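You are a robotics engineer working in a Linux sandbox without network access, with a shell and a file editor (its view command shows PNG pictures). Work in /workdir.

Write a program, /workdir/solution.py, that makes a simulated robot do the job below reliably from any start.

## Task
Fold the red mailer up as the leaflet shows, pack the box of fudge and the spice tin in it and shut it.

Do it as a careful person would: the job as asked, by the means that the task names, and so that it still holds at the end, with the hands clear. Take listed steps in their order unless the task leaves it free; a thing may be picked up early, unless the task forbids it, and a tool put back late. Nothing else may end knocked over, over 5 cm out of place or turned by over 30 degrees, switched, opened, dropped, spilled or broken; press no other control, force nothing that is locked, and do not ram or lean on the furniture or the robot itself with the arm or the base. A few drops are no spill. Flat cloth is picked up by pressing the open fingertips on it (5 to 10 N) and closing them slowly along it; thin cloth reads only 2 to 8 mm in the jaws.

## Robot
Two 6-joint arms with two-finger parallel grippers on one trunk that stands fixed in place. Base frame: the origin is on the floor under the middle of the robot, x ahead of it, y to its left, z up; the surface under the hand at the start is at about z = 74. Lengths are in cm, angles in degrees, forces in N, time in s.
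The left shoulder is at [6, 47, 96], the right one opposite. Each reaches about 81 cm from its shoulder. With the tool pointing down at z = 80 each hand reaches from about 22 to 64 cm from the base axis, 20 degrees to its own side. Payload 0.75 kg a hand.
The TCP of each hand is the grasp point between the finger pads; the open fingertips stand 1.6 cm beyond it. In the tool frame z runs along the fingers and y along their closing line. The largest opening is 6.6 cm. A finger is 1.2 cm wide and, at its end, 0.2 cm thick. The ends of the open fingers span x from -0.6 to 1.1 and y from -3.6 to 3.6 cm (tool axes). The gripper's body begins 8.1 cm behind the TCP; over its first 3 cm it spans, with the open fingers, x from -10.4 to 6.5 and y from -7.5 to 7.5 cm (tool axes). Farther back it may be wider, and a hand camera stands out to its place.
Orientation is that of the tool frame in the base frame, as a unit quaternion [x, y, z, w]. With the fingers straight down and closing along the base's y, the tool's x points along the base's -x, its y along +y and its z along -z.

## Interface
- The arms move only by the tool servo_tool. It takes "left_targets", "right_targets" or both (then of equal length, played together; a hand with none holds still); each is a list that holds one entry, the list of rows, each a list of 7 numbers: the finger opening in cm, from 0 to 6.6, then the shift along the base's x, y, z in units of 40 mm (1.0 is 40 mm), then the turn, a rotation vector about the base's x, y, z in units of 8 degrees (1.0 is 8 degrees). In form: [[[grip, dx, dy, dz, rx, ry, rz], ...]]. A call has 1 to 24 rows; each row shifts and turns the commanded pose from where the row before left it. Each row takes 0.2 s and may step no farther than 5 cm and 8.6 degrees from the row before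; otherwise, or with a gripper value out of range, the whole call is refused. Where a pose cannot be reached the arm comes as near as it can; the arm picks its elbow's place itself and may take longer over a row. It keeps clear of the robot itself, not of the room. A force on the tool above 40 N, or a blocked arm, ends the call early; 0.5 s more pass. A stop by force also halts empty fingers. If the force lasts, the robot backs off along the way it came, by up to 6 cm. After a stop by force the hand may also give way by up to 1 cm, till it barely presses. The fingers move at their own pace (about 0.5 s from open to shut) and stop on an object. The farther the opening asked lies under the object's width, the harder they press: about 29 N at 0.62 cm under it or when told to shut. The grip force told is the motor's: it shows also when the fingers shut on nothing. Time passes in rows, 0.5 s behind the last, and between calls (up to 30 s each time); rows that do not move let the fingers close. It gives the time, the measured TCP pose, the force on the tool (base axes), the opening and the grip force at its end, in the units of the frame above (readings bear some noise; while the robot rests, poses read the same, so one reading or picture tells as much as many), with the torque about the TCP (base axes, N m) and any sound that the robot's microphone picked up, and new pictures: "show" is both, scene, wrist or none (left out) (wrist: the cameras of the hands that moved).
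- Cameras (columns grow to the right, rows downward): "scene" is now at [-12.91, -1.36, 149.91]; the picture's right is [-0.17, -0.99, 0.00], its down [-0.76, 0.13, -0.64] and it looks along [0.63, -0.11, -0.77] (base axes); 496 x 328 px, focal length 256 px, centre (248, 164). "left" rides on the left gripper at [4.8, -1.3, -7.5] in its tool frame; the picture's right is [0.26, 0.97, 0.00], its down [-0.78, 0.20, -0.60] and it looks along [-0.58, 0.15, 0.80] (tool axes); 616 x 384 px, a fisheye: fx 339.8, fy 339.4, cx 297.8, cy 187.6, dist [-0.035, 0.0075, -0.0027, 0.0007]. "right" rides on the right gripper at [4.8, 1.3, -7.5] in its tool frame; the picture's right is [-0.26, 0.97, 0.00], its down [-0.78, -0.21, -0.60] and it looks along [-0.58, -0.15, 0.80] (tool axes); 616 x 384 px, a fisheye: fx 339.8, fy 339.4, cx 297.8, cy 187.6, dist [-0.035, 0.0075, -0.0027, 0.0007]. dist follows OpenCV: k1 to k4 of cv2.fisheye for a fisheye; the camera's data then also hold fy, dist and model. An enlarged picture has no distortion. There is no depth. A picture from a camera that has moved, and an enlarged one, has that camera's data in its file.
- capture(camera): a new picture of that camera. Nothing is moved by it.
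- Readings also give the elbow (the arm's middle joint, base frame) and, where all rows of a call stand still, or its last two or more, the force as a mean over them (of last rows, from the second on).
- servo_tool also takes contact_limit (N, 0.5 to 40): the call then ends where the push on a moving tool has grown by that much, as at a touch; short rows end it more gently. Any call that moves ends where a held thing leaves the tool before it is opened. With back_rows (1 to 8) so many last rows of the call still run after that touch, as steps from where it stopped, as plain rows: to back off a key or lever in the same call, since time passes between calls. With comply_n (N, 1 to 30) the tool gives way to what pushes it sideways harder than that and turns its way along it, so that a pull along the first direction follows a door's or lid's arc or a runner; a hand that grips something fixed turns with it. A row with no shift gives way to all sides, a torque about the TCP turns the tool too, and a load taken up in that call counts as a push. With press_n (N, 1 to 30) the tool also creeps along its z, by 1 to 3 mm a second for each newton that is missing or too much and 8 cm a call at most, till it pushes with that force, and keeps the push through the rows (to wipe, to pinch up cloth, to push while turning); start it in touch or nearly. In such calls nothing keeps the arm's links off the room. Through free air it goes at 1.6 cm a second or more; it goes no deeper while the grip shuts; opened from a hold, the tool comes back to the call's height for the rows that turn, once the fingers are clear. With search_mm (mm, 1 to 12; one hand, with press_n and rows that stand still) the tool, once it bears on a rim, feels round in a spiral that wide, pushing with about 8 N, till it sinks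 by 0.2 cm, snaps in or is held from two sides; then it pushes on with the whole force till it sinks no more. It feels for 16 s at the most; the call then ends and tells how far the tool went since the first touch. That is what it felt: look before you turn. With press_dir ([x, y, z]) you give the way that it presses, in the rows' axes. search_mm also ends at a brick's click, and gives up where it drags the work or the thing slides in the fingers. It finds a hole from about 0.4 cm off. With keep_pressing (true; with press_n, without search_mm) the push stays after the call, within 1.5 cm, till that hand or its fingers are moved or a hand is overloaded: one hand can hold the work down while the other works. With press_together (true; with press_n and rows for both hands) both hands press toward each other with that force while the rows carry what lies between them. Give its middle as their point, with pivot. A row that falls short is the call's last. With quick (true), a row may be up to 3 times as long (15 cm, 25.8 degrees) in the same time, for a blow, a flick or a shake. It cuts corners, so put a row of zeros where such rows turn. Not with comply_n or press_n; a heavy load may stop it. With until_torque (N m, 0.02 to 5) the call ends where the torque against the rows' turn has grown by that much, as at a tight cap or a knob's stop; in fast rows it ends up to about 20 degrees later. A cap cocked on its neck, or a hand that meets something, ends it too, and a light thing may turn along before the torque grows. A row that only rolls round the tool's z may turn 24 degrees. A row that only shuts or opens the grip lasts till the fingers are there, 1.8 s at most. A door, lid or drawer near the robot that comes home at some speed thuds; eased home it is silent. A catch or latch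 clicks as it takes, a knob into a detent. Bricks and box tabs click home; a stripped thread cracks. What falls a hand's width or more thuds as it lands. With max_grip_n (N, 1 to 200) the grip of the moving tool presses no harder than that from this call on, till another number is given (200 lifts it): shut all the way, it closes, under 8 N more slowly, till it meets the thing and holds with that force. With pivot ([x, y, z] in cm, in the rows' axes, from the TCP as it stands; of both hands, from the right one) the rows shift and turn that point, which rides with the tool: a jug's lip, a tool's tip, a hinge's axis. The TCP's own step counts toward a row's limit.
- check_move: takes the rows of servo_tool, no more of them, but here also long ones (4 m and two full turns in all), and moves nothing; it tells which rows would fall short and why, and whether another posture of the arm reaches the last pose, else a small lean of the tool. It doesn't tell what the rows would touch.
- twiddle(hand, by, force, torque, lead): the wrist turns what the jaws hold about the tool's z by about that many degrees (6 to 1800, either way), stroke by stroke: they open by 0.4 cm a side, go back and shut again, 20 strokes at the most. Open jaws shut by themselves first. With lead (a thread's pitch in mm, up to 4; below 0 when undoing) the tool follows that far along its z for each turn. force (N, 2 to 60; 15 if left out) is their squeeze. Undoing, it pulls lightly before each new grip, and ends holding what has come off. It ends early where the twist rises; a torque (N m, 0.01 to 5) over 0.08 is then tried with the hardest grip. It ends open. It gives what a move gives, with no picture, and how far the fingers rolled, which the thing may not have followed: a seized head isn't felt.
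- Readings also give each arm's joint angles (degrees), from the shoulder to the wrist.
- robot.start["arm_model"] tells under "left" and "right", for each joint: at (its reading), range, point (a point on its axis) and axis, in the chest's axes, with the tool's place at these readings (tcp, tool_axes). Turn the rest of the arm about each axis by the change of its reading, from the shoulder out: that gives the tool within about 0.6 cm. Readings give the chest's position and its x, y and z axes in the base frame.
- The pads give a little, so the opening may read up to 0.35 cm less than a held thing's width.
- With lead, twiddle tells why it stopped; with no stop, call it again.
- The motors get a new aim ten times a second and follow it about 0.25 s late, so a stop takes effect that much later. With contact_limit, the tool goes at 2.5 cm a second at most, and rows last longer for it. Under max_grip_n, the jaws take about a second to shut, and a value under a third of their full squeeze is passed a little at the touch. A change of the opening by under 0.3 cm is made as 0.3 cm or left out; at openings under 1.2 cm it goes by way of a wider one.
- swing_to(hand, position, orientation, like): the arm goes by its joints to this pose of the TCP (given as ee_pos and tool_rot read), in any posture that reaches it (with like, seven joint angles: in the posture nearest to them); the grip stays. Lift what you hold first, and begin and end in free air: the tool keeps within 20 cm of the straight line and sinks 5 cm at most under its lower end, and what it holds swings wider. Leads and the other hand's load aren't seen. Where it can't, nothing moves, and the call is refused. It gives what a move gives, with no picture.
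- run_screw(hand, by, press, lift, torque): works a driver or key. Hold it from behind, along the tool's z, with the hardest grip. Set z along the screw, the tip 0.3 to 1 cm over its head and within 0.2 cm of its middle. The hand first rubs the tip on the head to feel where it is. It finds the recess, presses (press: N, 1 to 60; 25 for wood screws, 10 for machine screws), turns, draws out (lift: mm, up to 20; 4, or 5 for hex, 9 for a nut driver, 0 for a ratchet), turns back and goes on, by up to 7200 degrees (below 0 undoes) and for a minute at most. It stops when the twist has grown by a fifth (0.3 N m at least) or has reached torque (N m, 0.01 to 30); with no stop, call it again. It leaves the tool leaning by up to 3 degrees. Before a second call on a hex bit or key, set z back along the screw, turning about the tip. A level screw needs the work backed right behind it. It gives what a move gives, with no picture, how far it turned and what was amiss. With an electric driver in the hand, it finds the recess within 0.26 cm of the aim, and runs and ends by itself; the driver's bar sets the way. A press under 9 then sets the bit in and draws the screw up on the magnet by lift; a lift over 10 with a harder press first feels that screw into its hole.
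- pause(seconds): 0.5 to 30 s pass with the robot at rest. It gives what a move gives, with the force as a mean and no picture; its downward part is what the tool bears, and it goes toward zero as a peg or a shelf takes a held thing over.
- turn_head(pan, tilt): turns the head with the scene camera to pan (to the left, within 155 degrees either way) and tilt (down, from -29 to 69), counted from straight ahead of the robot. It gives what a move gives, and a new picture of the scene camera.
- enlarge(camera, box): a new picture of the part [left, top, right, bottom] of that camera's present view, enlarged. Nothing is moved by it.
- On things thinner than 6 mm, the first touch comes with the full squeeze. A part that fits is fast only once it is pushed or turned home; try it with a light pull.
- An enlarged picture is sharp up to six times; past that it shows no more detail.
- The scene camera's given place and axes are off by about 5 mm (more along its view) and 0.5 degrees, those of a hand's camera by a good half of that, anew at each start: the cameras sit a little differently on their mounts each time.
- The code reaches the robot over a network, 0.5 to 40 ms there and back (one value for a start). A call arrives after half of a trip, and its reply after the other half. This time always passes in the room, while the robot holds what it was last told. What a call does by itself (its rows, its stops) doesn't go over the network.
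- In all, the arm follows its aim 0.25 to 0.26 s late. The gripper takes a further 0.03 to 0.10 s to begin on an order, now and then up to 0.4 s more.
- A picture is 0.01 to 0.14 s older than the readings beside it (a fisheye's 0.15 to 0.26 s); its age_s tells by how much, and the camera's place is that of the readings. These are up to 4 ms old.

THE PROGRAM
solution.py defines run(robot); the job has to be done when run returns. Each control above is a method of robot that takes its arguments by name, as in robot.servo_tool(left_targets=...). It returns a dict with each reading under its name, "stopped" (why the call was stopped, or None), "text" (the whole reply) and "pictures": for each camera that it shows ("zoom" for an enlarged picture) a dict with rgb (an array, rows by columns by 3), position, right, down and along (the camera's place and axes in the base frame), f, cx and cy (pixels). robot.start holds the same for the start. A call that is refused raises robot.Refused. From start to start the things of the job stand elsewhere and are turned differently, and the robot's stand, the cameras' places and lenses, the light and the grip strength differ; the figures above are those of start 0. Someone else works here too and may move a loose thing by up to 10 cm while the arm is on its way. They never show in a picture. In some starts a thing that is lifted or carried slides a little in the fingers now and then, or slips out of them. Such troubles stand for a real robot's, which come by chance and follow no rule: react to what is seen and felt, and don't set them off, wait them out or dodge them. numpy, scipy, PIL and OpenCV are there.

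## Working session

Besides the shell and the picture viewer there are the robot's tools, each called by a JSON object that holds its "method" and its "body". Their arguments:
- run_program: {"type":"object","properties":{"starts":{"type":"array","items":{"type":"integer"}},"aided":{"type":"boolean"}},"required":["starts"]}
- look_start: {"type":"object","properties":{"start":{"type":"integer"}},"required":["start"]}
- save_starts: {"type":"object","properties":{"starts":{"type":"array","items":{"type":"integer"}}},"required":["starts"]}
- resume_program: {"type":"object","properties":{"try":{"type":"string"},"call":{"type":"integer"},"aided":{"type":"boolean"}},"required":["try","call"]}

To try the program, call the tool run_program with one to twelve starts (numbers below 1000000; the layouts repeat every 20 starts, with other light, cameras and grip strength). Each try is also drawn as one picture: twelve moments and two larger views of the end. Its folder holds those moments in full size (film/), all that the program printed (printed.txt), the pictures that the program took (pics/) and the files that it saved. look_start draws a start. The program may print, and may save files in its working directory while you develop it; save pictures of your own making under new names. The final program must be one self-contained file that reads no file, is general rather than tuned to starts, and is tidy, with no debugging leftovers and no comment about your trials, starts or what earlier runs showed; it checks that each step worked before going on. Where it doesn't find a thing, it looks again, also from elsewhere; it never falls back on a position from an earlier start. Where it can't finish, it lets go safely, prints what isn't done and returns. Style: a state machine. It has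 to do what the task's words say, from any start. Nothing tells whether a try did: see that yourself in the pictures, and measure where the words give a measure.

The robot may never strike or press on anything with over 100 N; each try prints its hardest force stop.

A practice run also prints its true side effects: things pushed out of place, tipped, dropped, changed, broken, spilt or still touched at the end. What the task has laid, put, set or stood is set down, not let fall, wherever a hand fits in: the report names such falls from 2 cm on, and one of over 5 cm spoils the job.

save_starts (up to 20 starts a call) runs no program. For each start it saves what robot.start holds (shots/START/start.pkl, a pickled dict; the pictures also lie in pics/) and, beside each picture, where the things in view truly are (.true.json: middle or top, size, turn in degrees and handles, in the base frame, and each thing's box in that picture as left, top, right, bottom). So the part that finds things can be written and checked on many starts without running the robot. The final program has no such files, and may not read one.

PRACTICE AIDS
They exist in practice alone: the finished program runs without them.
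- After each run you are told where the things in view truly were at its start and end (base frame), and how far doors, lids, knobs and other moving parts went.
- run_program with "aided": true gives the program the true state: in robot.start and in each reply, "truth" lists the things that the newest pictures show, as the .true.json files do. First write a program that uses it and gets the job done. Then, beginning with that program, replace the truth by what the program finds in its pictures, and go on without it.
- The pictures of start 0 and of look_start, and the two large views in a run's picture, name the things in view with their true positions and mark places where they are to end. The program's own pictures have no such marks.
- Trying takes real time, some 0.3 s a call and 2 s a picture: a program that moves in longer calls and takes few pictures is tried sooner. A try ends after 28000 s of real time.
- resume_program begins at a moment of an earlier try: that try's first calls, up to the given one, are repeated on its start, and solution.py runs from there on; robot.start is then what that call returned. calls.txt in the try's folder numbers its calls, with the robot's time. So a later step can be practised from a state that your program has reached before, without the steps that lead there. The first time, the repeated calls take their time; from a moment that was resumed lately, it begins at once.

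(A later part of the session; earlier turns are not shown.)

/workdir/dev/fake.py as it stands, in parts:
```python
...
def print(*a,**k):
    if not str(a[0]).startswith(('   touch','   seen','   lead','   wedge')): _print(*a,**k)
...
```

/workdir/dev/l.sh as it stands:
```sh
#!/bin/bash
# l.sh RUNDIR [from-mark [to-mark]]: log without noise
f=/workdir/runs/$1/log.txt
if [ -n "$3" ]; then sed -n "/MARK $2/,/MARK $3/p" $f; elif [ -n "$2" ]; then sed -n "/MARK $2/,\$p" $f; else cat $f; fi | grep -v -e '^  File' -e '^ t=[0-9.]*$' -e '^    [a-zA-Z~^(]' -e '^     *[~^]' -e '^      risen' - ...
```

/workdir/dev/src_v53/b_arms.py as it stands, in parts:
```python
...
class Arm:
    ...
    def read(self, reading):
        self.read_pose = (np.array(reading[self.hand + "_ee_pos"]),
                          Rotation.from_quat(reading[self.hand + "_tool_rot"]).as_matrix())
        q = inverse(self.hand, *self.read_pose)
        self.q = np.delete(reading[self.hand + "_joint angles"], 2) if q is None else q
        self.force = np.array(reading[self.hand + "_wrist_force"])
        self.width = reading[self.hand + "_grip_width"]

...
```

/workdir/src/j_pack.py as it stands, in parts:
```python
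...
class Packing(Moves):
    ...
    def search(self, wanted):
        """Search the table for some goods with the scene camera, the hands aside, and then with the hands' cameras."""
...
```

```bash
cd /workdir && cat > dev/tops3.py <<'E'
import sys,re,glob,numpy as np
for d in sorted(sum((glob.glob(f'/workdir/runs/{a}*') for a in sys.argv[1:]),[])):
    try: L=open(d+'/log.txt').read().split('\n')
    except OSError: continue
    on=0; st={}; o=''
    for l in L:
        for k,v in re.findall(r'\| ([a-z]+(?: ear)?(?: [LR])?) (-?[\d.]+)(?= |$)',l): st[k]=float(v)
        if 'MARK left_side' in l: s='L'
        if 'MARK right_side' in l: s='R'
        if l.startswith('clamped'): o=''
        if l.startswith(('raised','top folded','down ','rolled')): o+=f" {l[:2]}: fr{st['front']:.0f} bk{st['back']:.0f} e{st['front ear '+s]:.0f}/{st['back ear '+s]:.0f} {st['outer '+s]:.0f}/{st['top '+s]:.0f}/{st['inner '+s]:.0f}"
        if l.startswith('rolled') and s=='L': print(d.split('start')[-1],s,o)
E
python3 dev/tops3.py 053 052 051 050; ls runs/053_start158/pics | wc -l; sed -n 1,80p src/c_model.py
```

```text
100 L  ra: fr82 bk90 e90/90 90/5/24 to: fr84 bk90 e91/97 90/89/38 do: fr84 bk90 e92/97 90/91/58 ro: fr84 bk90 e90/90 90/77/102
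102 L  ra: fr84 bk90 e90/90 90/6/18 to: fr85 bk90 e90/96 90/97/30 do: fr85 bk90 e90/93 90/98/52 ro: fr85 bk90 e90/90 90/70/104
104 L  ra: fr85 bk90 e90/90 90/7/23 to: fr84 bk90 e90/95 89/92/42 do: fr85 bk90 e90/92 89/95/56 ro: fr85 bk90 e90/90 89/70/108
105 L  ra: fr85 bk90 e96/101 90/12/16 to: fr86 bk90 e90/94 90/99/40 do: fr86 bk90 e90/90 90/99/52 ro: fr86 bk90 e90/90 90/70/107
106 L  ra: fr84 bk90 e89/90 90/3/21 to: fr82 bk90 e89/93 89/79/45 do: fr83 bk90 e89/93 90/86/64 ro: fr83 bk90 e89/90 90/70/106
107 L  ra: fr86 bk90 e94/96 90/15/19 to: fr86 bk90 e90/96 90/99/31 do: fr86 bk90 e90/90 90/99/51 ro: fr86 bk90 e90/89 89/81/87
110 L  ra: fr86 bk90 e90/90 90/6/14 to: fr86 bk90 e90/93 90/100/32 do: fr86 bk90 e90/90 90/98/53 ro: fr86 bk90 e90/90 90/69/109
111 L  ra: fr85 bk90 e90/90 90/2/16 to: fr86 bk90 e90/95 90/99/30 do: fr86 bk90 e90/90 90/99/50 ro: fr86 bk90 e90/90 90/70/108
112 L  ra: fr86 bk90 e90/90 90/7/18 to: fr86 bk90 e89/89 88/95/30 do: fr86 bk90 e90/90 90/99/51 ro: fr88 bk90 e90/90 90/80/99
114 L  ra: fr85 bk90 e92/93 90/10/17 to: fr86 bk90 e90/95 90/98/34 do: fr86 bk90 e90/90 90/99/52 ro: fr86 bk90 e90/90 90/69/109
117 L  ra: fr85 bk90 e91/91 90/9/15 to: fr86 bk90 e90/93 90/99/40 do: fr86 bk90 e90/89 89/98/51 ro: fr86 bk90 e90/89 90/70/108
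121 L  ra: fr84 bk90 e90/90 90/6/21 to: fr86 bk90 e89/96 90/97/38 do: fr86 bk90 e91/90 90/99/52 ro: fr86 bk90 e90/90 90/70/106
122 L  ra: fr82 bk89 e90/90 90/3/21 to: fr82 bk89 e90/95 88/82/32 do: fr83 bk89 e90/95 90/87/61 ro: fr83 bk89 e90/90 90/71/103
123 L  ra: fr84 bk89 e90/90 90/4/22 to: fr84 bk89 e89/92 88/92/46 do: fr84 bk89 e89/90 89/94/57 ro: fr85 bk89 e89/90 90/70/108
125 L  ra: fr85 bk90 e90/90 90/4/20 to: fr85 bk90 e89/94 89/95/41 do: fr85 bk90 e89/89 89/96/56 ro: fr86 bk90 e89/89 90/70/106
126 L  ra: fr86 bk91 e90/90 90/7/17 to: fr86 bk91 e90/90 88/98/29 do: fr86 bk91 e90/90 90/99/51 ro: fr86 bk91 e90/90 90/71/104
127 L  ra: fr85 bk90 e90/90 90/8/18 to: fr86 bk90 e90/94 90/98/31 do: fr85 bk90 e90/91 90/98/50 ro: fr85 bk90 e90/90 90/70/108
129 L  ra: fr86 bk90 e90/90 90/6/19 to: fr86 bk90 e90/92 89/98/32 do: fr86 bk90 e90/90 90/99/52 ro: fr86 bk90 e90/90 90/70/107
131 L  ra: fr86 bk89 e90/90 90/2/16 to: fr86 bk89 e90/92 90/100/33 do: fr86 bk89 e90/89 89/98/53 ro: fr88 bk89 e90/89 90/80/99
134 L  ra: fr84 bk90 e92/95 90/11/17 to: fr84 bk90 e89/93 88/91/43 do: fr84 bk90 e89/92 89/93/58 ro: fr84 bk90 e89/90 90/69/109
135 L  ra: fr86 bk91 e90/90 90/5/17 to: fr86 bk91 e89/90 89/98/43 do: fr86 bk91 e89/90 90/98/53 ro: fr86 bk91 e89/90 90/70/107
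141 L  ra: fr82 bk89 e90/90 90/8/20 to: fr84 bk89 e89/92 88/91/46 do: fr84 bk89 e89/92 90/93/57 ro: fr84 bk89 e89/90 90/78/101
145 L  ra: fr86 bk90 e90/91 90/10/21 to: fr86 bk90 e90/95 90/99/37 do: fr86 bk90 e90/90 90/99/52 ro: fr86 bk90 e90/90 90/70/106
140 L  ra: fr86 bk90 e90/90 90/8/19 to: fr84 bk90 e89/95 88/91/44 do: fr84 bk90 e89/93 89/93/57 ro: fr85 bk90 e89/90 89/70/108
144 L  ra: fr84 bk91 e90/90 90/4/20 to: fr86 bk91 e89/96 90/98/36 do: fr85 bk91 e89/90 90/98/53 ro: fr85 bk91 e89/90 90/69/108
148 L  ra: fr86 bk90 e90/90 90/8/18 to: fr86 bk90 e90/95 89/98/30 do: fr86 bk90 e90/90 90/99/51 ro: fr88 bk90 e90/90 90/80/99
149 L  ra: fr86 bk91 e90/91 90/8/19 to: fr86 bk91 e89/89 89/97/38 do: fr86 bk91 e90/89 90/99/53 ro: fr88 bk91 e90/89 90/80/99
150 L  ra: fr85 bk90 e91/91 90/7/18 to: fr86 bk90 e90/95 90/98/35 do: fr86 bk90 e90/90 90/99/51 ro: fr86 bk90 e90/90 90/71/104
152 L  ra: fr86 bk90 e90/90 88/2/17 to: fr86 bk90 e90/97 88/96/26 do: fr86 bk90 e90/92 90/99/49 ro: fr86 bk90 e90/90 90/70/108
153 L  ra: fr84 bk90 e90/90 90/7/17 to: fr84 bk90 e89/94 88/93/41 do: fr84 bk90 e89/91 90/94/54 ro: fr84 bk90 e89/90 90/79/100
154 L  ra: fr86 bk91 e89/89 88/3/23 to: fr86 bk91 e89/89 88/98/37 do: fr86 bk91 e89/89 88/98/50 ro: fr86 bk91 e89/89 90/70/108
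157 L  ra: fr86 bk90 e90/90 90/6/16 to: fr86 bk90 e90/94 90/99/31 do: fr86 bk90 e90/91 90/99/52 ro: fr86 bk90 e90/90 90/69/109
158 L  ra: fr86 bk92 e89/90 89/4/17 to: fr86 bk92 e90/94 89/74/45 do: fr86 bk91 e90/94 90/68/82 ro: fr86 bk91 e90/90 90/68/111
210

# --------------------------------------------------------------------------
# The mailer: panels of the blank in its own axes (u across, v toward the lid)
# --------------------------------------------------------------------------
CARD = 0.28
SIDES = {"L": -1.0, "R": 1.0}
FAR_AWAY = np.array([999.0, 0.0, 0.0])


def build_panels():
    """name: (parent, point on the crease, crease axis, outline)."""

    def both(half):
        return half + [(-u, v) for u, v in half[::-1]]

    panels = {
        "base": (None, None, None, both([(8.83, -5.4), (8.83, 5.4)])),
        "front": ("base", (0, -5.4), (-1, 0), both([(0.4, -10.85), (0.85, -11.2), (1.1, -11.9), (8.48, -11.9), (8.48, -5.4)])),
        "back": ("base", (0, 5.4), (1, 0), both([(8.48, 5.4), (8.48, 11.9)])),
        "lid": ("back", (0, 11.9), (1, 0), both([(7.75, 11.9), (7.75, 22.38)])),
        "flap": ("lid", (0, 22.38), (1, 0),
                 both([(7.25, 22.38), (7.25, 26.1), (7.05, 27.0), (6.6, 27.65), (5.95, 28.1), (5.1, 28.28)])),
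    }
    ear = [(8.48, 5.75), (13.1, 5.75), (13.45, 6.1), (13.45, 10.1), (11.0, 11.55), (8.48, 11.65)]
    wing = [(7.75, 12.2), (8.6, 12.35), (9.7, 12.85), (11.0, 13.85), (12.2, 15.1), (13.3, 16.55), (13.3, 19.8), (7.75, 21.75)]
    for side, s in SIDES.items():
        for name, parent, outline in (
            ("back ear", "back", ear),
            ("front ear", "front", [(u, -v) for u, v in ear]),
            ("outer", "base", [(8.83, -5.52), (15.33, -5.52), (15.33, 5.52), (8.83, 5.52)]),
            ("top", "outer " + side, [(15.33, -5.12), (16.02, -5.12), (16.02, 5.12), (15.33, 5.12)]),
            ("inner", "top " + side, [(16.02, -5.12), (22.28, -4.85), (22.28, 4.85), (16.02, 5.12)]),
            ("wing", "lid", wing),
        ):
            panels[f"{name} {side}"] = (parent, (s * outline[0][0], 0), (0, -s), [(s * u, v) for u, v in outline])
    return panels


PANELS = build_panels()


def outline_edges(outline):
    """(start, end, outward normal) of each edge of an outline."""
    outline = np.array(outline, float)
    turn = np.sign(cv2.contourArea(outline.astype("f4"), True))
    return [(a, b, turn * unit([b[1] - a[1], a[0] - b[0]])) for a, b in zip(outline, np.roll(outline, -1, 0))]


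def edge_samples(step=0.45):
    """Panel number, place and outward normal of points along all panels' edges, the tabs left out."""
    rows = [(k, *(a + (b - a) * f), 0.0, *normal, 0.0)
            for k, panel in enumerate(PANELS.values()) for a, b, normal in outline_edges(panel[3])
            for count in [max(1, int(np.linalg.norm(b - a) / step))] for f in (np.arange(count) + 0.5) / count]
    rows = np.array([row for row in rows if not (abs(row[1]) > 22 and 1.5 < abs(row[2]) < 4.2)])
    return rows[:, 0].astype(int), rows[:, 1:4], rows[:, 4:]


def outline_grid(outline, step=0.8):
    """Points spread over a panel and along its edges."""
    outline = np.array(outline, "f4")
    grid = np.stack(np.meshgrid(*[np.linspace(a, b, 2 + int((b - a) / step)) for a, b in zip(outline.min(0), outline.max(0))]), -1)
    inside = [p for p in grid.reshape(-1, 2).tolist() if cv2.pointPolygonTest(outline, p, True) > -0.01]
    return np.pad(np.concatenate([inside, outline]), ((0, 0), (0, 1)))


EDGE_PANEL, EDGE_POINT, EDGE_NORMAL = edge_samples()
PANEL_GRID = {name: outline_grid(panel[3]) for name, panel in PANELS.items()}
PANEL_BOUNDS = [np.array([(*normal, -normal @ a) for a, _, normal in outline_edges(cv2.convexHull(np.array(panel[3], "f4"))[:, 0])])
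                for panel in PANELS.values()]


class Mailer:
    """Where the mailer lies and how far each crease is folded."""

    def __init__(self, x, y, yaw, angles=None):
        self.x, self.y, self.yaw = x, y, yaw
        self.angles = dict.fromkeys(PANELS, 0.0) | (angles or {})

    @property
    def axes(self):
```

```bash
cd /workdir && cat > dev/tops4.py <<'E'
import sys,re,glob,numpy as np
for d in sorted(sum((glob.glob(f'/workdir/runs/{a}*') for a in sys.argv[1:]),[])):
    try: L=open(d+'/log.txt').read().split('\n')
    except OSError: continue
    on=0; st={}; o=''; P={}
    for l in L:
        for k,v in re.findall(r'\| ([a-z]+(?: ear)?(?: [LR])?) (-?[\d.]+)(?= |$)',l): st[k]=float(v)
        for h,p,e,F,g in re.findall(r'\| ([lr]) \(([^)]*)\) e\(([^)]*)\) F\(([^)]*)\) g([\d.]+)',l): P[h]=np.array(p.split(),float)
        if 'MARK left_side' in l: s='L'; o=''
        if 'MARK right_side' in l: s='R'
        if l.startswith('back wall') : b=st['back']; p0=P['r']
        if l.startswith('clamped') and s=='L': o+=f" {b:.1f} -> {st['back']:.1f} d{np.round(P['r']-p0,2)} z{P['r'][2]:.2f}"
        if l.startswith(('raised','top folded','rolled')): o+=f" {s}{l[:2]} {st['back']:.1f}/{st['front']:.0f}"+(f" top{st['top '+s]:.0f}" if l[0]=='t' else '')
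        if l.startswith('rolled') and s=='R': print(d.split('start')[-1],o)
E
python3 dev/tops4.py 053 052 051 050
```

```text
100  89.3 -> 90.2 d[-0.46 -1.17 -0.02] z0.41 Lra 90.2/82 Lto 90.2/84 top89 Lro 90.2/84 Rra 89.0/88 Rto 89.0/88 top98 Rro 89.0/88
104  89.6 -> 90.2 d[ 0.55 -0.97 -0.02] z0.41 Lra 90.2/85 Lto 90.2/84 top92 Lro 90.2/85 Rra 89.1/88 Rto 89.1/88 top87 Rro 89.1/88
105  89.2 -> 90.3 d[ 0.2  -1.   -0.08] z0.44 Lra 90.3/85 Lto 90.3/86 top99 Lro 90.3/86 Rra 89.3/88 Rto 89.3/88 top93 Rro 89.3/88
106  89.4 -> 90.3 d[ 0.74 -0.23 -0.03] z0.43 Lra 90.3/84 Lto 90.3/82 top79 Lro 90.3/83 Rra 89.0/88 Rto 89.0/88 top99 Rro 89.0/88
107  89.4 -> 90.3 d[-0.19 -0.56 -0.02] z0.43 Lra 90.3/86 Lto 90.3/86 top99 Lro 90.3/86 Rra 89.1/88 Rto 89.1/88 top100 Rro 89.1/89
110  89.5 -> 89.5 d[ 0.84 -0.24 -0.01] z0.46 Lra 89.5/86 Lto 89.5/86 top100 Lro 89.5/86 Rra 88.8/88 Rto 88.8/88 top86 Rro 88.8/88
111  89.8 -> 89.8 d[ 0.94 -0.22 -0.01] z0.40 Lra 90.5/85 Lto 90.5/86 top99 Lro 90.5/86 Rra 89.0/88 Rto 89.0/88 top99 Rro 89.0/88
112  89.5 -> 89.5 d[-0.85 -1.34 -0.03] z0.45 Lra 90.2/86 Lto 90.2/86 top95 Lro 90.2/88 Rra 89.1/88 Rto 89.1/88 top99 Rro 89.1/88
114  88.6 -> 89.6 d[ 0.04 -0.89 -0.03] z0.41 Lra 89.6/85 Lto 89.6/86 top98 Lro 89.6/86 Rra 88.6/88 Rto 88.6/88 top97 Rro 88.6/88
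117  89.6 -> 90.2 d[ 0.2  -0.66 -0.02] z0.44 Lra 90.2/85 Lto 90.2/86 top99 Lro 90.2/86 Rra 89.2/88 Rto 89.2/88 top98 Rro 89.2/88
121  89.7 -> 90.5 d[-0.98 -1.26 -0.04] z0.43 Lra 90.5/84 Lto 90.5/86 top97 Lro 90.5/86 Rra 89.7/88 Rto 89.7/88 top98 Rro 89.7/88
122  89.4 -> 89.4 d[ 0.85 -0.53 -0.01] z0.44 Lra 89.4/82 Lto 89.4/82 top82 Lro 89.4/83 Rra 88.8/88 Rto 88.8/88 top91 Rro 88.8/88
123  88.9 -> 88.9 d[ 0.31 -0.7  -0.05] z0.40 Lra 88.9/84 Lto 88.9/84 top92 Lro 88.9/85 Rra 88.1/88 Rto 88.1/88 top93 Rro 88.1/88
125  89.2 -> 89.9 d[ 0.08 -0.75 -0.02] z0.40 Lra 89.9/85 Lto 89.9/85 top95 Lro 89.9/86 Rra 88.8/88 Rto 88.8/88 top98 Rro 88.8/88
126  89.5 -> 90.9 d[ 0.52 -0.53 -0.01] z0.41 Lra 90.9/86 Lto 90.9/86 top98 Lro 90.9/86 Rra 89.6/88 Rto 89.6/88 top98 Rro 89.6/88
127  89.3 -> 90.1 d[ 0.08 -0.35 -0.04] z0.45 Lra 90.1/85 Lto 90.1/86 top98 Lro 90.1/85 Rra 89.0/88 Rto 89.0/88 top91 Rro 89.0/88
129  89.5 -> 89.5 d[-0.03 -0.79 -0.06] z0.41 Lra 90.3/86 Lto 90.3/86 top98 Lro 90.3/86 Rra 89.2/88 Rto 89.2/88 top100 Rro 89.2/88
131  89.3 -> 89.3 d[ 0.4  -0.53 -0.06] z0.39 Lra 89.3/86 Lto 89.3/86 top100 Lro 89.3/88 Rra 88.3/88 Rto 88.3/88 top98 Rro 88.3/88
134  89.6 -> 90.4 d[ 0.25 -0.58 -0.08] z0.40 Lra 90.4/84 Lto 90.4/84 top91 Lro 90.4/84 Rra 89.3/88 Rto 89.3/88 top99 Rro 89.3/89
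135  89.8 -> 90.7 d[-0.28 -1.16 -0.03] z0.41 Lra 90.7/86 Lto 90.7/86 top98 Lro 90.7/86 Rra 89.8/88 Rto 89.8/88 top90 Rro 89.8/88
141  88.7 -> 88.7 d[ 0.12 -1.16 -0.03] z0.43 Lra 88.7/82 Lto 88.7/84 top91 Lro 88.7/84 Rra 88.0/88 Rto 88.0/88 top99 Rro 88.0/88
145  89.8 -> 89.8 d[ 0.61 -0.49 -0.03] z0.42 Lra 89.8/86 Lto 89.8/86 top99 Lro 89.8/86 Rra 88.9/88 Rto 88.9/88 top98 Rro 88.9/88
140  89.6 -> 89.6 d[-0.09 -0.82 -0.01] z0.44 Lra 89.6/86 Lto 89.6/84 top91 Lro 89.6/85 Rra 89.6/88 Rto 89.6/88 top99 Rro 89.6/88
144  89.7 -> 90.7 d[ 0.34 -0.15 -0.01] z0.45 Lra 90.7/84 Lto 90.7/86 top98 Lro 90.7/85 Rra 89.5/88 Rto 89.5/88 top98 Rro 89.5/88
148  89.3 -> 89.3 d[ 1.1  -0.3  -0.02] z0.41 Lra 90.2/86 Lto 90.2/86 top98 Lro 90.2/88 Rra 88.9/88 Rto 88.9/88 top99 Rro 88.9/88
149  89.8 -> 90.9 d[-0.65 -1.44 -0.07] z0.38 Lra 90.9/86 Lto 90.9/86 top97 Lro 90.9/88 Rra 89.9/88 Rto 89.9/88 top91 Rro 89.9/88
150  89.3 -> 90.0 d[ 0.41 -0.28  0.  ] z0.44 Lra 90.0/85 Lto 90.0/86 top98 Lro 90.0/86 Rra 89.1/88 Rto 89.1/88 top97 Rro 89.1/88
152  89.7 -> 90.4 d[ 1.19 -0.72  0.02] z0.43 Lra 90.4/86 Lto 90.4/86 top96 Lro 90.4/86 Rra 89.1/88 Rto 89.1/88 top98 Rro 89.1/88
153  89.7 -> 89.7 d[ 0.12 -1.44 -0.04] z0.40 Lra 89.7/84 Lto 89.7/84 top93 Lro 89.7/84 Rra 89.0/88 Rto 89.0/88 top98 Rro 89.0/89
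154  89.8 -> 90.8 d[-0.2  -0.97 -0.07] z0.40 Lra 90.8/86 Lto 90.8/86 top98 Lro 90.8/86 Rra 89.7/88 Rto 89.7/88 top98 Rro 89.7/88
157  89.8 -> 89.8 d[ 0.6  -0.6  -0.05] z0.45 Lra 89.8/86 Lto 89.8/86 top99 Lro 89.8/86 Rra 88.8/88 Rto 88.8/88 top98 Rro 88.8/88
```

```bash
cd /workdir && W=250 dev/l.sh 053_start152 shut_lid | sed -n 1,60p | tail -32; cat dev/lids2.py | head -30; python3 dev/lids2.py 053 052
```

```text
   look r 33.50 6.58 -98.5 moved 0.01 0.01 0.3 n=[175, 23] (0.19 0.36 0.39) ERR 0.10 0.28 -0.5  | flap 94.3
wall top held t=1066.4 | l (36.51 5.34 16.11) F(1 -0 2) g3.43 | r (30.40 -1.15 6.73) F(-4 -4 14) g0.42 | back ear R 90.0 | flap 93.0 | front ear R 90.1 | inner R 88.1 | top R 92.2
   lead (0.24 0.54 -0.32)
lowering t=1074.8 | l (31.58 6.23 10.88) F(-3 -4 5) g3.93 | back 91.2 | flap 106.8 | inner R 86.4 | lid 44.5 | top R 94.0
   lead (0.24 0.54 -0.32)
lowering t=1077.2 | l (31.56 6.45 9.52) F(-4 -1 6) g4.45 | flap 110.7 | lid 51.3
   lead (-0.26 0.26 -0.69)
lowering t=1082.6 | l (31.95 6.38 8.00) F(-0 4 12) g5.30 | r (30.40 -1.21 6.63) F(-3 -3 13) g0.26 | back 90.1 | flap 114.4 | lid 59.3
shutting t=1084.2 | l (30.86 6.50 8.32) F(3 2 4) g6.60 || dge=(33.9, 10.3, 75.2, 172, 0) || tin=(33.5, 3.8, 75.2, -85, 0) || M=(33.2, 6.5, 74.1, -97, 0) | flap 106.0 | inner R 85.5 | lid 58.6 | top R 94.9 | wing R 107.3
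shutting t=1085.8 | l (30.56 6.51 8.44) F(5 7 15) g6.60 | r (30.40 -1.17 6.59) F(-6 -11 19) g0.10 | flap 105.3 | lid 64.7
#### MARK press_home t 1101.1 call 647 wall 2814 cpu 25 (33.5 6.6 -98.5)
   look  33.17 6.66 -97.1 moved -0.33 0.08 1.4 n=[170]  ERR 0.07 0.16 -0.1  || dge=(33.8, 10.3, 75.3, 172, 0) || tin=(33.4, 3.8, 75.3, -85, 0) || M=(33.1, 6.5, 74.2, -97, 0) | back 91.0 | flap 77.2 | inner R 84.6 | lid 46.3 | wing R 103.3
pressed t=1126.8 | l (29.38 7.07 6.41) F(-0 -0 15) g0.00 | r (30.96 -21.74 20.29) F(-0 1 -1) g0.49 || dge=(33.8, 10.3, 75.2, 172, 0) || tin=(33.4, 3.8, 75.2, -86, 0) || M=(33.2, 6.5, 74.1, -97, 0) | flap 37.7 | front 91.2 | lid 87.0
   look  33.15 6.88 -97.6 moved -0.02 0.21 -0.6 n=[213]  ERR 0.05 0.28 0.4  || dge=(33.8, 10.5, 75.2, 171, 0) || tin=(33.2, 4, 75.2, -87, 0) || M=(33.1, 6.6, 74.1, -98, 0) | flap 54.1
lid seen 54 0.70 t=1131.8 | l (31.26 31.49 19.77) F(3 -2 -0) g0.00
Trouble at 'press the lid home': the lid did not stay down.
   at press_home
trouble t=1131.8
   look  33.14 6.89 -97.8 moved -0.01 0.01 -0.1 n=[243]  ERR 0.04 0.29 0.2 lid 56/?
#### MARK press_home t 1138.1 call 666 wall 2910 cpu 26 (33.1 6.9 -97.8)
   look  33.15 6.89 -97.8 moved 0.01 0.00 -0.0 n=[242]  ERR 0.05 0.29 0.2 
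pressed t=1164.4 | l (29.37 7.32 6.43) F(0 1 13) g0.00 | r (31.26 -21.13 20.16) F(-1 0 -0) g2.11 || dge=(33.8, 10.4, 75.2, 172, 0) || tin=(33.3, 3.8, 75.2, -86, 0) || M=(33.1, 6.5, 74.1, -97, 0) | flap 38.4
   look  33.11 6.77 -97.4 moved -0.03 -0.12 0.3 n=[214]  ERR 0.11 0.27 -0.4  || dge=(33.8, 10.4, 75.2, 171, 0) || tin=(33.2, 3.9, 75.2, -86, 0) || M=(33, 6.5, 74.1, -97, 0) | flap 54.1
lid seen 54 0.70 t=1169.4 | l (30.72 31.43 19.50) F(3 -2 0) g0.00
Trouble at 'press the lid home': the lid did not stay down.
   at press_home
trouble t=1169.4
   look  33.11 6.78 -97.5 moved -0.01 0.01 -0.1 n=[240]  ERR 0.11 0.28 -0.5 lid 56/?
#### MARK press_home t 1175.7 call 685 wall 2999 cpu 27 (33.1 6.8 -97.5)
   look  33.10 6.78 -97.5 moved -0.00 -0.00 0.0 n=[239]  ERR 0.10 0.28 -0.5 
pressed t=1202.1 | l (29.26 7.27 6.41) F(-2 2 16) g0.00 | r (31.02 -21.79 20.39) F(1 1 -1) g3.69 || dge=(33.8, 10.3, 75.2, 172, 0) || tin=(33.3, 3.8, 75.2, -86, 0) || M=(33.1, 6.4, 74.1, -97, 0) | flap 36.0
   look  33.08 6.75 -97.6 moved -0.03 -0.03 -0.1 n=[214]  ERR 0.08 0.25 -0.6  || dge=(33.7, 10.5, 75.2, 171, 0) || tin=(33.2, 3.9, 75.2, -87, 0) || M=(33, 6.5, 74.1, -97, 0) | flap 54.0
import sys,re,glob,numpy as np
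for d in sorted(sum((glob.glob(f'/workdir/runs/{a}*') for a in sys.argv[1:]),[])):
    try: L=open(d+'/log.txt').read().split('\n')
    except OSError: continue
    o=''; st={}; P={}
    for l in L:
        for k,v in re.findall(r'\| ([a-z]+(?: ear)?(?: [LR])?) (-?[\d.]+)(?= |$)',l): st[k]=float(v)
        for h,p,F,g in re.findall(r'\| ([lr]) \(([^)]*)\) e\([^)]*\) F\(([^)]*)\) g([\d.]+)',l): P[h]=(np.array(p.split(),float),F,g)
        m=re.search(r'M=\(([^)]*)\)',l)
        if m: M=np.array(m.group(1).split(','),float)
        if l.startswith(('flap ','wall top held','lowering','shutting')):
            a=np.radians(M[3]); h='r' if l[0]=='w' else 'l'; p=P[h][0]-[M[0],M[1],0]; u=p[0]*np.cos(a)+p[1]*np.sin(a); v=-p[0]*np.sin(a)+p[1]*np.cos(a)
            o+=f" {l[0]}:{u:.1f},{v:.1f},{p[2]:.1f}"+f"({P['r'][2]},{st.get('top R',0):.0f})"
    if o: print(d.split('start')[-1],f'{M[0]:.0f},{M[1]:.0f},{M[3]:.0f}',o[:220])
121 36,9,-97  f:0.6,3.4,15.8(0.53,80) w:8.5,-2.3,6.1(0.63,85) l:1.2,-2.3,10.9(0.63,87) l:1.0,-2.4,9.4(0.67,87) l:0.9,-2.2,7.9(0.67,89) s:1.2,-3.6,8.3(0.67,89) s:1.3,-5.0,7.3(0.67,89)
122 36,7,-101  f:0.8,3.4,16.2(0.53,80) w:8.6,-2.3,7.1(0.48,80) l:1.1,-2.3,10.7(0.48,80) l:1.0,-2.4,9.5(0.44,80) l:0.9,-2.2,7.9(0.44,80) s:1.1,-3.2,8.4(0.44,80) s:1.2,-4.5,7.4(0.44,80)
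123 36,14,-86  f:0.7,4.3,16.3(0.53,80) w:8.6,-1.6,7.5(0.38,80) l:1.3,-1.8,10.8(0.30,80) l:1.2,-2.0,9.4(0.30,80) l:1.3,-1.9,7.9(0.30,80) s:1.4,-3.6,8.5(0.30,80) s:1.4,-4.7,7.6(0.34,80)
125 36,10,-86  f:0.5,3.3,16.1(0.54,81) f:0.7,3.1,16.0(0.45,81) w:8.2,-2.2,7.1(0.57,81) l:1.0,-2.6,10.9(0.51,81) l:0.8,-2.8,9.4(0.51,81) l:0.9,-2.5,7.9(0.51,81) s:1.0,-3.8,8.4(0.51,81) s:1.0,-5.1,7.5(0.51,81)
126 35,9,-97  f:0.3,3.1,16.0(0.50,80) w:8.3,-2.1,7.7(0.50,80) l:0.7,-2.3,11.0(0.50,80) l:0.4,-2.5,9.5(0.50,80) l:0.7,-2.2,8.0(0.43,80) s:0.7,-3.5,8.6(0.43,80) s:0.8,-4.8,7.6(0.43,80)
127 35,8,-105  f:0.6,4.3,16.2(0.50,81) w:8.8,-1.2,7.1(0.43,81) l:1.3,-1.3,10.9(0.43,81) l:1.2,-1.5,9.5(0.43,81) l:1.1,-1.2,7.9(0.40,81) s:1.2,-2.5,8.6(0.40,81) s:1.2,-3.7,7.7(0.40,81)
129 38,13,-90  f:0.6,3.6,16.0(0.52,80) f:1.0,3.3,16.2(0.41,80) w:8.7,-2.3,6.8(0.46,80) l:0.9,-2.2,10.9(0.49,80) l:0.9,-2.4,9.5(0.49,80) l:0.8,-2.3,8.0(0.49,80) s:1.2,-3.6,8.6(0.49,80) s:1.1,-4.8,7.7(0.49,80)
131 34,7,-104  f:-0.3,3.8,16.0(0.64,80) w:8.2,-2.0,7.7(0.44,80) l:0.6,-2.0,10.8(0.44,80) l:0.5,-2.1,9.5(0.44,80) l:0.6,-2.1,7.9(0.40,80) s:0.7,-3.5,8.6(0.40,80) s:0.8,-4.7,7.7(0.40,80)
134 35,9,-100  f:0.5,3.9,16.2(0.56,80) w:8.3,-2.1,7.5(0.48,80) l:0.8,-1.9,10.8(0.43,80) l:0.7,-2.0,9.5(0.43,80) l:0.6,-1.8,7.8(0.43,80) s:0.8,-3.1,8.6(0.43,80) s:0.9,-4.5,7.5(0.43,80)
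135 37,6,-105  f:-0.2,3.9,15.8(0.55,80) w:8.3,-1.5,7.1(0.41,80) l:0.8,-2.0,10.9(0.41,80) l:0.8,-2.2,9.5(0.41,80) l:0.6,-1.8,8.0(0.30,80) s:0.7,-3.2,8.2(0.30,80) s:0.9,-4.5,7.0(0.30,80)
141 35,7,-102  f:1.0,3.6,15.9(0.47,80) w:8.8,-2.4,6.9(0.45,80) l:1.2,-2.2,10.8(0.38,80) l:1.1,-2.2,9.4(0.38,80) l:1.3,-2.2,7.9(0.38,80) s:1.6,-3.6,8.6(0.38,80) s:1.6,-4.8,7.7(0.38,80)
145 37,7,-105  f:0.4,3.6,16.0(0.53,80) w:8.7,-1.7,7.0(0.44,80) l:0.9,-2.3,10.9(0.36,80) l:0.8,-2.5,9.4(0.36,80) l:0.8,-2.4,7.9(0.36,80) s:1.0,-3.6,8.6(0.36,80) s:1.0,-4.7,7.7(0.36,80)
140 36,9,-99  f:0.8,4.1,16.1(0.62,80) w:8.8,-1.9,7.4(0.52,80) l:1.1,-1.5,10.8(0.47,80) l:0.9,-1.6,9.5(0.47,80) l:1.2,-1.6,8.0(0.47,80) s:1.2,-2.9,8.6(0.47,80) s:1.3,-4.2,7.4(0.47,80)
144 36,6,-107  f:0.2,3.9,16.0(0.49,81) w:8.2,-1.6,7.0(0.43,81) l:0.5,-1.8,10.9(0.54,81) l:0.4,-1.9,9.5(0.54,81) l:0.3,-1.6,7.9(0.54,81) s:0.6,-3.1,8.4(0.54,81) s:0.6,-4.3,7.5(0.54,81)
148 35,7,-102  f:0.7,2.9,16.1(0.64,80) w:8.4,-2.6,7.4(0.61,80) l:0.7,-2.8,10.8(0.61,80) l:0.7,-2.8,9.4(0.61,80) l:0.8,-2.5,8.0(0.61,80) s:0.9,-4.0,8.2(0.61,80) s:1.0,-5.2,7.2(0.61,80)
149 35,9,-103  f:0.3,3.3,16.1(0.59,80) w:8.4,-2.6,7.3(0.43,80) l:0.9,-2.6,11.0(0.35,80) l:0.8,-2.8,9.4(0.35,80) l:0.7,-2.6,8.0(0.35,80) s:1.0,-4.0,8.6(0.35,80) s:1.1,-5.3,7.5(0.35,80)
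150 32,8,-102  f:0.8,3.7,16.0(0.53,81) w:8.6,-2.3,6.7(0.61,82) l:1.2,-1.9,10.9(0.61,84) l:1.1,-2.3,9.5(0.61,84) l:1.1,-2.0,8.0(0.61,84) s:1.1,-3.2,8.4(0.66,85) s:1.2,-4.5,7.4(0.66,85)
152 33,6,-98  f:0.0,3.9,16.1(0.62,80) w:7.8,-1.9,6.7(0.42,92) l:0.3,-1.8,10.9(0.42,94) l:0.1,-1.8,9.5(0.42,94) l:0.1,-1.4,8.0(0.26,94) s:0.3,-2.3,8.3(0.26,95) s:0.3,-2.6,8.4(0.10,95)
153 36,6,-108  f:-0.1,3.0,16.1(0.62,80) w:8.0,-2.6,7.4(0.38,80) l:0.7,-2.9,10.9(0.31,80) l:0.6,-2.9,9.6(0.31,81) l:0.5,-2.8,7.9(0.31,81) s:0.8,-4.2,8.4(0.31,81) s:0.9,-5.3,7.4(0.31,81)
154 35,9,-101  f:0.3,4.0,16.1(0.58,81) w:8.3,-2.0,7.5(0.45,81) l:0.7,-1.9,10.9(0.45,81) l:0.5,-2.1,9.3(0.45,81) l:0.7,-1.9,8.0(0.38,81) s:0.8,-3.0,8.5(0.38,81) s:0.9,-4.2,7.6(0.38,81)
157 36,6,-101  f:0.0,3.4,16.1(0.48,80) w:8.2,-1.6,7.1(0.50,80) l:0.5,-2.0,11.0(0.50,80) l:0.3,-2.3,9.4(0.50,80) l:0.2,-2.0,7.9(0.50,80) s:0.3,-3.2,8.2(0.50,80) s:0.5,-4.5,7.1(0.50,80)
```

```bash
cd /workdir && cat src/g_plan.py; cat dev/lidease.py
```

```text
# --------------------------------------------------------------------------
# Choosing where on the table each stage of the job is done
# --------------------------------------------------------------------------
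Stage = namedtuple("Stage", "poses angles card supports")
EASY = 2.0
ORIGIN = Mailer(0.0, 0.0, 0.0)


def card_points(m):
    return m.edges(m.at(0, 0, 50))[0][::4]


def build_stages():
    """For each stage, with the mailer at the origin: key poses, the creases at its start, the card's extent, spots that bear a load."""
    flat = ORIGIN
    front = flat.changed(angles={"front": FRONT_REST})
    eared = front.changed(angles={name: 100.0 for name in PANELS if "ear" in name})
    half, walled = eared.changed(angles={"back": BACK_HALFWAY}), eared.changed(angles={"back": 90.0})
    box = flat.changed(angles={name: 90.0 for name in PANELS if name.split()[0] in ("front", "back", "outer", "top", "inner")})

    def stage(shapes, folds=(), left=(), right=()):
        spots = [np.add(fold.hinge, (fold.length + 0.5) * np.array(fold.out)) for fold in folds] + [(-7, -4), (7, -4), (-7, 4), (7, 4)]
        return Stage([("left", pose) for pose in left] + [("right", pose) for pose in right], shapes[0].angles,
                     np.concatenate([card_points(m) for m in shapes]), np.array([flat.at(*spot) for spot in spots]))

    def lifted(pose, by=8.0):
        return [pose, moved(pose, by * UP)]

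    def prying(fold):
        return [moved(finger_at(flat, fold, 0, 1.6), 0.3 * UP), moved(finger_at(flat, fold, 0, 0.8), 9 * UP)]

    def creasing(fold, angle):
        return prying(fold) + [finger_at(flat, fold, a, 0, 1.3) for a in (angle, 130, 110, 80)] + [moved(finger_at(flat, fold, 85, 1.2, 1.3), 5 * UP)]

    def sweeping(side):
        return lifted(ear_sweep(flat, side)[0], 6) + ear_sweep(flat, side)[2::2]

    def holding(side):
        return lifted(front_pinch(flat, side)[0], 6)

    def halfway(side):
        return lifted(round_back_crease(flat, back_ear_pinch(flat, side, *FIRST_PINCHES[side]), BACK_HALFWAY + 1), 6)

    def back_ear(side):
        return (creasing(BACK_EARS[side], EAR_CREASE) + lifted(pinning(flat, EAR_PINS[OTHER[side]]))
                + lifted(back_ear_pinch(flat, side, *FIRST_PINCHES[side]), 7) + halfway(side)[:1])

    def siding(side):
        pushes = ((30, 10, 38, 1.6), (60, 10, 33, 2.2), (90, 7, 22, 5.1, 0, WIDE), (92, 60, 34, 5.1, 0, WIDE), (92, 102, 34, 5.1, 0, WIDE))
        return prying(SIDE_WALLS[side]) + [side_push(flat, side, *push) for push in pushes] + lifted(side_foot(flat, side, 4.2), 10)

    def winging(side):
        return wing_sweep(box, side, ((8.5, 2.5, 5.0), (8.0, -2.8, 1.5), *WING_SWEEP[::2]))

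    def shutting(m):
        return flap_sweep(m) + [wedge(m, 48), wedge(m, TUCKED), on_lid(m, 88, 6.8, 6), lid_front(m)]

    drifted = Mailer(1.0, 1.2, -5.0, box.angles)
    second = back_ear_pinch(half, "L", *SECOND_PINCH)
    packing = [moved(grasp_at(packed(box, goods, back), PITCH, goods.width + 0.7), height * UP)
               for goods in PACKED for height, back in ((0, 0), (7.3, 2))]
    return {
        "front wall": stage([flat, front], [FRONT_WALL], [pose for pin in FRONT_PINS for pose in lifted(pinning(flat, pin))],
                            prying(FRONT_EDGE) + creasing(FRONT_WALL, FRONT_CREASE) + holding("R")),
        "left front ear": stage([front], left=sweeping("L") + holding("L"), right=holding("R")),
        "right front ear": stage([front], left=holding("L"), right=sweeping("R")),
        "back ears": stage([eared, half], BACK_EARS.values(), back_ear("L") + holding("L"), back_ear("R")),
        "left side": stage([half, walled], [SIDE_WALLS["L"]],
                           halfway("L") + lifted(second, 5) + lifted(round_back_crease(flat, second, 56), 10) + siding("L"),
                           halfway("R") + lifted(astride(flat, "R", CARD, 3.0, 0.4), 10)),
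        "right side": stage([walled.changed(angles={"outer L": 90.0})], [SIDE_WALLS["R"]], lifted(wall_pinch(flat, "L", 0.8, 3.0)), siding("R")),
        "pack left": stage([box], left=packing),
        "pack right": stage([box], right=packing),
        "lid": stage([box], left=winging("L") + shutting(box) + shutting(drifted), right=winging("R") + [wall_top(box), wall_top(drifted)]),
    }


STAGES = build_stages()
PLACES = [(x, y, yaw) for x in np.arange(27.0, 42.0, 0.5) for y in np.arange(-4.0, 17.0, 2) for yaw in np.arange(-110.0, -34.0, 5)]


def laid(points, place):
    """Points given for the mailer at the origin, for the mailer at a place."""
    return points @ place.axes.T + [place.x, place.y, 0.0]


def apart(a, b):
    """A rough length of the way from one place of the mailer to another."""
    return np.hypot(a.x - b.x, a.y - b.y) + 0.2 * abs(wrap(a.yaw - b.yaw))


class Plan:
    """A place of the mailer for each stage, and ways between places."""

    def __init__(self, rig, room):
        self.rig, self.room, self.places = rig, room, {}
        last = Mailer(32.0, 6.0, -70.0)
        for name in STAGES:
            last = self.places[name] = self.best_place(name, last)

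    def card_gap(self, points):
        """How far the card keeps from the things on the table and from the robot; what lies flat passes below its platform."""
        return min(self.room.gap(points), (points[:, 0] - PLATFORM_EDGE + 6.0 * (points[:, 2] < TABLE + 1)).min())

    def ease(self, name, place, enough=-np.inf):
        """The least of a stage's margins at a place, roughly in cm; the search ends once it is below `enough`."""
        stage = STAGES[name]
        ease = min(EASY, self.card_gap(laid(stage.card, place)) + 0.3, 0.5 - self.room.past_edge(laid(stage.supports, place)).max())
        for hand, pose in stage.poses:
            if ease < enough:
                break
            pose = carried(pose, ORIGIN, place)
            q = self.rig[hand].joints(*pose[:2])
            if q is None:
                return -9.0
            read = forward(hand, q)
            ease = min(ease, joint_margin(q) / 4, spare_reach(hand, *read), platform_gap((*read, pose[2])) - 0.6, self.room.gap(hand_cloud(pose)))
        return ease

    def best_place(self, name, near):
        best, score = near, self.ease(name, near)
        for place in sorted((Mailer(*place) for place in PLACES), key=lambda place: apart(place, near)):
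            cost = 0.2 + 0.05 * apart(place, near)
            if EASY - cost < score:
                break
            value = self.ease(name, place, score + cost) - cost
            if value > score:
                best, score = place, value
        return best

    def suits(self, name, m):
        """Whether a stage can be done where the mailer lies; less is asked close to the planned place.

        That place is chosen anew once what was learnt about the arms has made it too tight.
        """
        if self.ease(name, self.places[name]) < 0:
            self.places[name] = self.best_place(name, self.places[name])
        goal = self.places[name]
        return self.ease(name, m) > min(1.2, self.ease(name, goal) - 0.5) - 0.9 * (apart(m, goal) < 1.4)

    def way(self, m, goal, holds=()):
        """Places on a way, bowed round what stands on the table, that the (hand, pose) in holds can follow."""
        change, card = np.array([goal.x - m.x, goal.y - m.y, wrap(goal.yaw - m.yaw)]), card_points(Mailer(0, 0, 0, m.angles))
        count = int(np.ceil(max(np.hypot(*change[:2]) / 0.7, abs(change[2]) / 2.0, 2)))

        def bowed(bow):
            return [m.changed(f * change + 4 * f * (1 - f) * np.array(bow)) for f in np.linspace(0, 1, count + 1)]

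        def cost(bow):
            places = bowed(bow)[1:-1:1 + count // 12]
            crowding = np.mean([max(0.0, 1.5 - self.card_gap(laid(card, place))) ** 2 for place in places])
            stuck = sum(not self.rig[hand].can_reach([carried(pose, m, place) for place in places], 1.0) for hand, pose in holds)
            return crowding + 100 * stuck + 0.01 * np.linalg.norm(bow)

        return bowed(min(((x, y, f * change[2]) for x in (0, -1.5, -3, -6) for y in (0, -4, 4) for f in (0, -0.25, 0.25)), key=cost))

    def swept(self, m):
        """The map cells that the card or the fingers will pass low over."""
        outlines = []
        for name, stage in STAGES.items():
            goal = self.places[name]
            shapes = [corners for place in self.way(Mailer(m.x, m.y, m.yaw, stage.angles), goal) for corners in place.corners()]
            shapes += [cloud[cloud[:, 2] < TABLE + 3.0] for _, pose in stage.poses for cloud in [hand_cloud(carried(pose, ORIGIN, goal))]]
            outlines += [cv2.convexHull(points[:, :2].astype("f4"))[:, 0] for points in shapes if (points[:, 2] < TABLE + 3.0).any()]
            m = goal
        return footprint(outlines)
exec(open('/workdir/dev/off.py').read())
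def detail(J,name,place):
    st=STAGES[name]; rows=[]
    for k,(hand,pose) in enumerate(st.poses):
        pose=carried(pose,ORIGIN,place); q=J.rig[hand].joints(*pose[:2])
        if q is None: rows.append((-9,k,hand,'noik')); continue
        jm=[joint_margin(np.where(np.arange(6)==i,q,J.rig[hand].joints(*J.rest_pose(hand)[:2]))) for i in range(6)]
        rows+= [(joint_margin(q)/4,k,hand[0],f'j{int(np.argmin(jm))}'),(platform_gap((*forward(hand,q),pose[2]))-0.6,k,hand[0],'plat'),(J.room.gap(hand_cloud(pose)),k,hand[0],'room')]
    return ' '.join(f'{a:.1f}:{k}{h}{w}' for a,k,h,w in sorted(rows)[:5])
for n in eval(sys.argv[1]):
    J=load_state(n,100); P=Plan(J.rig,J.room); m=P.places['lid']
    print(n,f1([m.x,m.y,m.yaw]),detail(J,'lid',m),'|',' '.join(f'{P.ease(s,P.places[s]):.1f}' for s in STAGES))
```

```bash
cd /workdir && cat > dev/lids3.py <<'E'
import sys,re,glob,numpy as np
for d in sorted(sum((glob.glob(f'/workdir/runs/{a}*') for a in sys.argv[1:]),[])):
    try: L=open(d+'/log.txt').read().split('\n')
    except OSError: continue
    o=''; st={}; nxt=0
    for l in L:
        for k,v in re.findall(r'\| ([a-z]+(?: ear)?(?: [LR])?) (-?[\d.]+)(?= |$)',l): st[k]=float(v)
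        if l.startswith(('shutting','pressed','lid seen','reopened','flap pinched')) or nxt and l.startswith('   look'):
            F=re.search(r'\| l \([^)]*\) e\(([^)]*)\) F\(([^)]*)\)',l)
            o+=f" {l.strip()[:2]}:{st['lid']:.0f}/{st['flap']:.0f}"+(f"[{F[1]}|{F[2]}]" if F and l[0]=='s' else '')+(f"({l.split()[2]},{l.split()[3]})" if l.startswith('lid seen') else ''); nxt=0
        if 'MARK press_home' in l: nxt=1
    if o: print(d.split('start')[-1],o[:230])
E
python3 dev/lids3.py 053 052; grep -l "keeps the lid" runs/*/log.txt; cat dev/off.py; grep -n "def tool_frame" -B1 -A22 src/a_core.py; grep -n "def tips_at" -A10 src/a_core.py
```

```text
121  sh:74/102[0.41 -0.13 0.07|0 3 4] sh:91/88[0.15 -0.24 0.18|-1 3 3] lo:91/88 pr:91/88 li:91/88(92,0.90)
122  sh:66/105[0.70 -0.13 0.24|2 3 2] sh:86/94[0.62 -0.23 0.39|-0 1 4] lo:86/94 pr:92/88 li:92/88(90,0.90)
123  sh:77/100[0.12 0.02 -0.02|-0 2 1] sh:90/90[0.17 0.02 0.25|-0 2 1] lo:90/90 pr:92/88 li:92/88(90,0.88)
125  sh:68/105[0.57 -0.05 0.07|0 4 3] sh:86/94[0.48 -0.05 0.21|-0 3 4] lo:86/94 pr:92/88 li:92/88(90,0.91)
126  sh:66/105[0.50 -0.14 0.36|1 2 3] sh:86/94[0.37 -0.24 0.47|-1 3 4] lo:86/94 pr:92/88 li:92/88(90,0.89)
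127  sh:68/105[0.48 -0.16 0.27|0 2 2] sh:86/94[0.44 -0.15 0.47|0 2 4] lo:86/94 pr:92/88 li:92/88(90,0.91)
129  sh:71/103[0.45 -0.17 0.15|0 2 2] sh:86/94[0.43 -0.12 0.31|-1 3 4] lo:86/94 pr:92/88 li:92/88(92,0.89)
131  sh:71/103[0.19 -0.10 0.19|-0 2 2] sh:87/92[0.22 -0.13 0.40|-0 3 3] lo:87/92 pr:92/88 li:92/88(90,0.91)
134  sh:69/104[0.42 -0.12 0.31|1 3 1] sh:88/91[0.28 -0.16 0.29|-1 2 3] lo:88/91 pr:92/88 li:92/88(90,0.90)
135  sh:72/103[0.52 -0.04 0.35|0 2 3] sh:91/88[0.34 -0.10 0.35|-3 2 2] lo:91/88 pr:91/88 li:91/88(90,0.89)
141  sh:70/104[0.20 -0.29 0.13|0 2 3] sh:86/93[0.20 -0.29 0.35|-1 2 3] lo:86/93 pr:92/88 li:92/88(90,0.88)
145  sh:68/105[0.49 -0.11 0.34|0 2 2] sh:86/94[0.51 -0.19 0.55|0 2 3] lo:86/94 pr:92/88 li:92/88(90,0.89)
140  sh:66/105[0.35 -0.15 0.36|1 2 2] sh:85/94[0.27 -0.23 0.33|-0 2 3] lo:85/94 pr:92/88 li:92/88(90,0.89)
144  sh:67/105[0.38 -0.21 0.11|0 3 2] sh:85/95[0.38 -0.22 0.28|-1 3 4] lo:85/95 pr:92/88 li:92/88(90,0.88)
148  sh:71/104[0.32 -0.18 0.18|2 2 2] sh:90/90[0.29 -0.17 0.30|-2 1 3] lo:90/90 pr:92/88 li:92/88(90,0.88)
149  sh:71/103[0.31 -0.20 0.21|0 1 2] sh:88/91[0.21 -0.23 0.25|-1 2 3] lo:88/91 pr:92/88 li:92/88(90,0.90)
150  sh:68/104[0.52 -0.18 0.21|1 2 3] sh:87/93[0.44 -0.27 0.36|-1 2 4] lo:87/93 pr:92/88 li:92/88(90,0.92)
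152  sh:59/106[0.83 -0.08 0.51|3 2 4] sh:65/105[1.68 -0.21 1.75|5 7 15] lo:46/77 pr:87/38 li:87/54(54,0.70) lo:87/54 pr:87/38 li:87/54(54,0.70) lo:87/54 pr:87/36 li:87/54(54,0.69) lo:87/54 pr:87/38 li:87/38(54,0.69)
153  sh:71/104[0.35 -0.19 0.22|-1 2 2] sh:88/92[0.36 -0.30 0.40|-0 2 5] lo:90/90 pr:92/88 li:92/88(90,0.90)
154  sh:68/104[0.57 -0.18 0.11|-0 3 2] sh:86/93[0.51 -0.26 0.28|-0 3 5] lo:86/93 pr:92/88 li:92/88(90,0.88)
157  sh:72/103[0.49 -0.04 0.28|0 2 3] sh:91/88[0.45 -0.15 0.29|-0 3 5] lo:91/88 pr:91/88 li:91/88(90,0.91)
runs/050_start111/log.txt
# offline helper: the sources on a nominal robot
import glob,pickle,itertools,sys,json
exec(''.join(open(f).read() for f in sorted(glob.glob('/workdir/src/[a-y]_*.py'))))
np.set_printoptions(precision=2,suppress=True,linewidth=200)
def f1(v,n=1): return '('+' '.join(f'{x:.{n}f}' for x in np.atleast_1d(v))+')'
class R0: start=pickle.load(open('/workdir/shots/0/start.pkl','rb'))
rig=Rig(R0); rig0=Rig(R0)
import PIL.Image
def load_pic(path):
    d=json.load(open(path+'.json')); d['rgb']=np.array(PIL.Image.open(path+'.png').convert('RGB')); return d
def hand_cam(path,hand,gains=1.0):
    "camera with the arm's calibration applied; the tool pose is got back from the picture's camera pose"
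    pic=smoothed(load_pic(path),gains); ref=in_axes(smoothed(R0.start['pictures'][hand]),*rig0[hand].read_pose)
    A=lambda c: np.column_stack([c[k] for k in ('right','down','along')])
    R=A(pic)@A(ref).T; p=pic['position']-R@ref['position']; q=inverse(hand,p,R); rig[hand].q=q
    return rig[hand].camera(pic,q)
def show_fit(c,item,doubt,out='/tmp/m.png',zoom=1.6):
    global find_edges
    fe=find_edges; last={}
    def spy(cam,*a):
        r=fe(cam,*a); last['r']=r; last['c']=cam; print(len(r[0]),'of',len(a[0]),end='; '); return r
    find_edges=spy; f=fit_item(c,item,doubt); find_edges=fe
    im=cv2.resize(np.clip(last['c']['image'],0,255).astype(np.uint8)[...,::-1].copy(),None,fx=zoom,fy=zoom)
    for it,col in ((item,(255,0,0)),(f,(0,255,255))):
        if it:
            for x in project(c,it.p+it.silhouette(c['position'])[0]@it.R.T): cv2.circle(im,tuple(((x+.5)*zoom).astype(int).tolist()),1,col,-1)
    for x in last['r'][1]: cv2.circle(im,tuple(((x+.5)*zoom).astype(int).tolist()),2,(0,0,255),-1)
    cv2.imwrite(out,im); print(f and (f.p,f.yaw)); return f
def load_state(n,t=None):
    "the Job as pickled at a mark"
    global rig
    class U(pickle.Unpickler):
        def persistent_load(s,pid): return None if pid=='ROBOT' else globals()[pid]
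    fs=sorted(glob.glob(f'/workdir/dev/state/{n}_*.pkl'),key=lambda f: abs(float(f.split('_')[-1][:-4])-(t or 0)))
    J=U(open(fs[0],'rb')).load()[0]; rig=J.rig; return J
80-
81:def tool_frame(z, y):
82-    """Tool axes with the fingers along z and closing as nearly along y as can be."""
83-    z = unit(z)
84-    y = unit(np.asarray(y, float) - z * (z @ y))
85-    return np.column_stack([np.cross(y, z), y, z])
86-
87-
88-def steps_between(a, b, step, turn):
89-    need = max(np.linalg.norm(b[0] - a[0]) / step, np.linalg.norm(to_rotvec(b[1] @ a[1].T)) / turn)
90-    return max(1, int(np.ceil(need - 1e-6)))
91-
92-
93-def through(poses, step=1.0, turn=6.0):
94-    """Poses (p, R, opening) on straight lines through some poses, the first left out."""
95-    way = []
96-    for a, b in zip(poses, poses[1:]):
97-        n, w = steps_between(a, b, step, turn), to_rotvec(b[1] @ a[1].T)
98-        way += [(a[0] + (b[0] - a[0]) * f, from_rotvec(w * f) @ a[1], a[2] + (b[2] - a[2]) * f) for f in np.arange(1, n + 1) / n]
99-    return way
100-
101-
102-def moved(pose, shift, opening=None):
103-    return pose[0] + shift, pose[1], pose[2] if opening is None else opening
220:def tips_at(point, R, opening=SHUT, finger=None):
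221-    """The pose with the fingertips' middle at a point, or the pad's tip of the finger on the side `finger`."""
222-    tip = TIP if finger is None else TIP + [0, np.sign(R[:, 1] @ finger) * opening / 2, 0]
223-    return point - R @ tip, R, opening
224-
```

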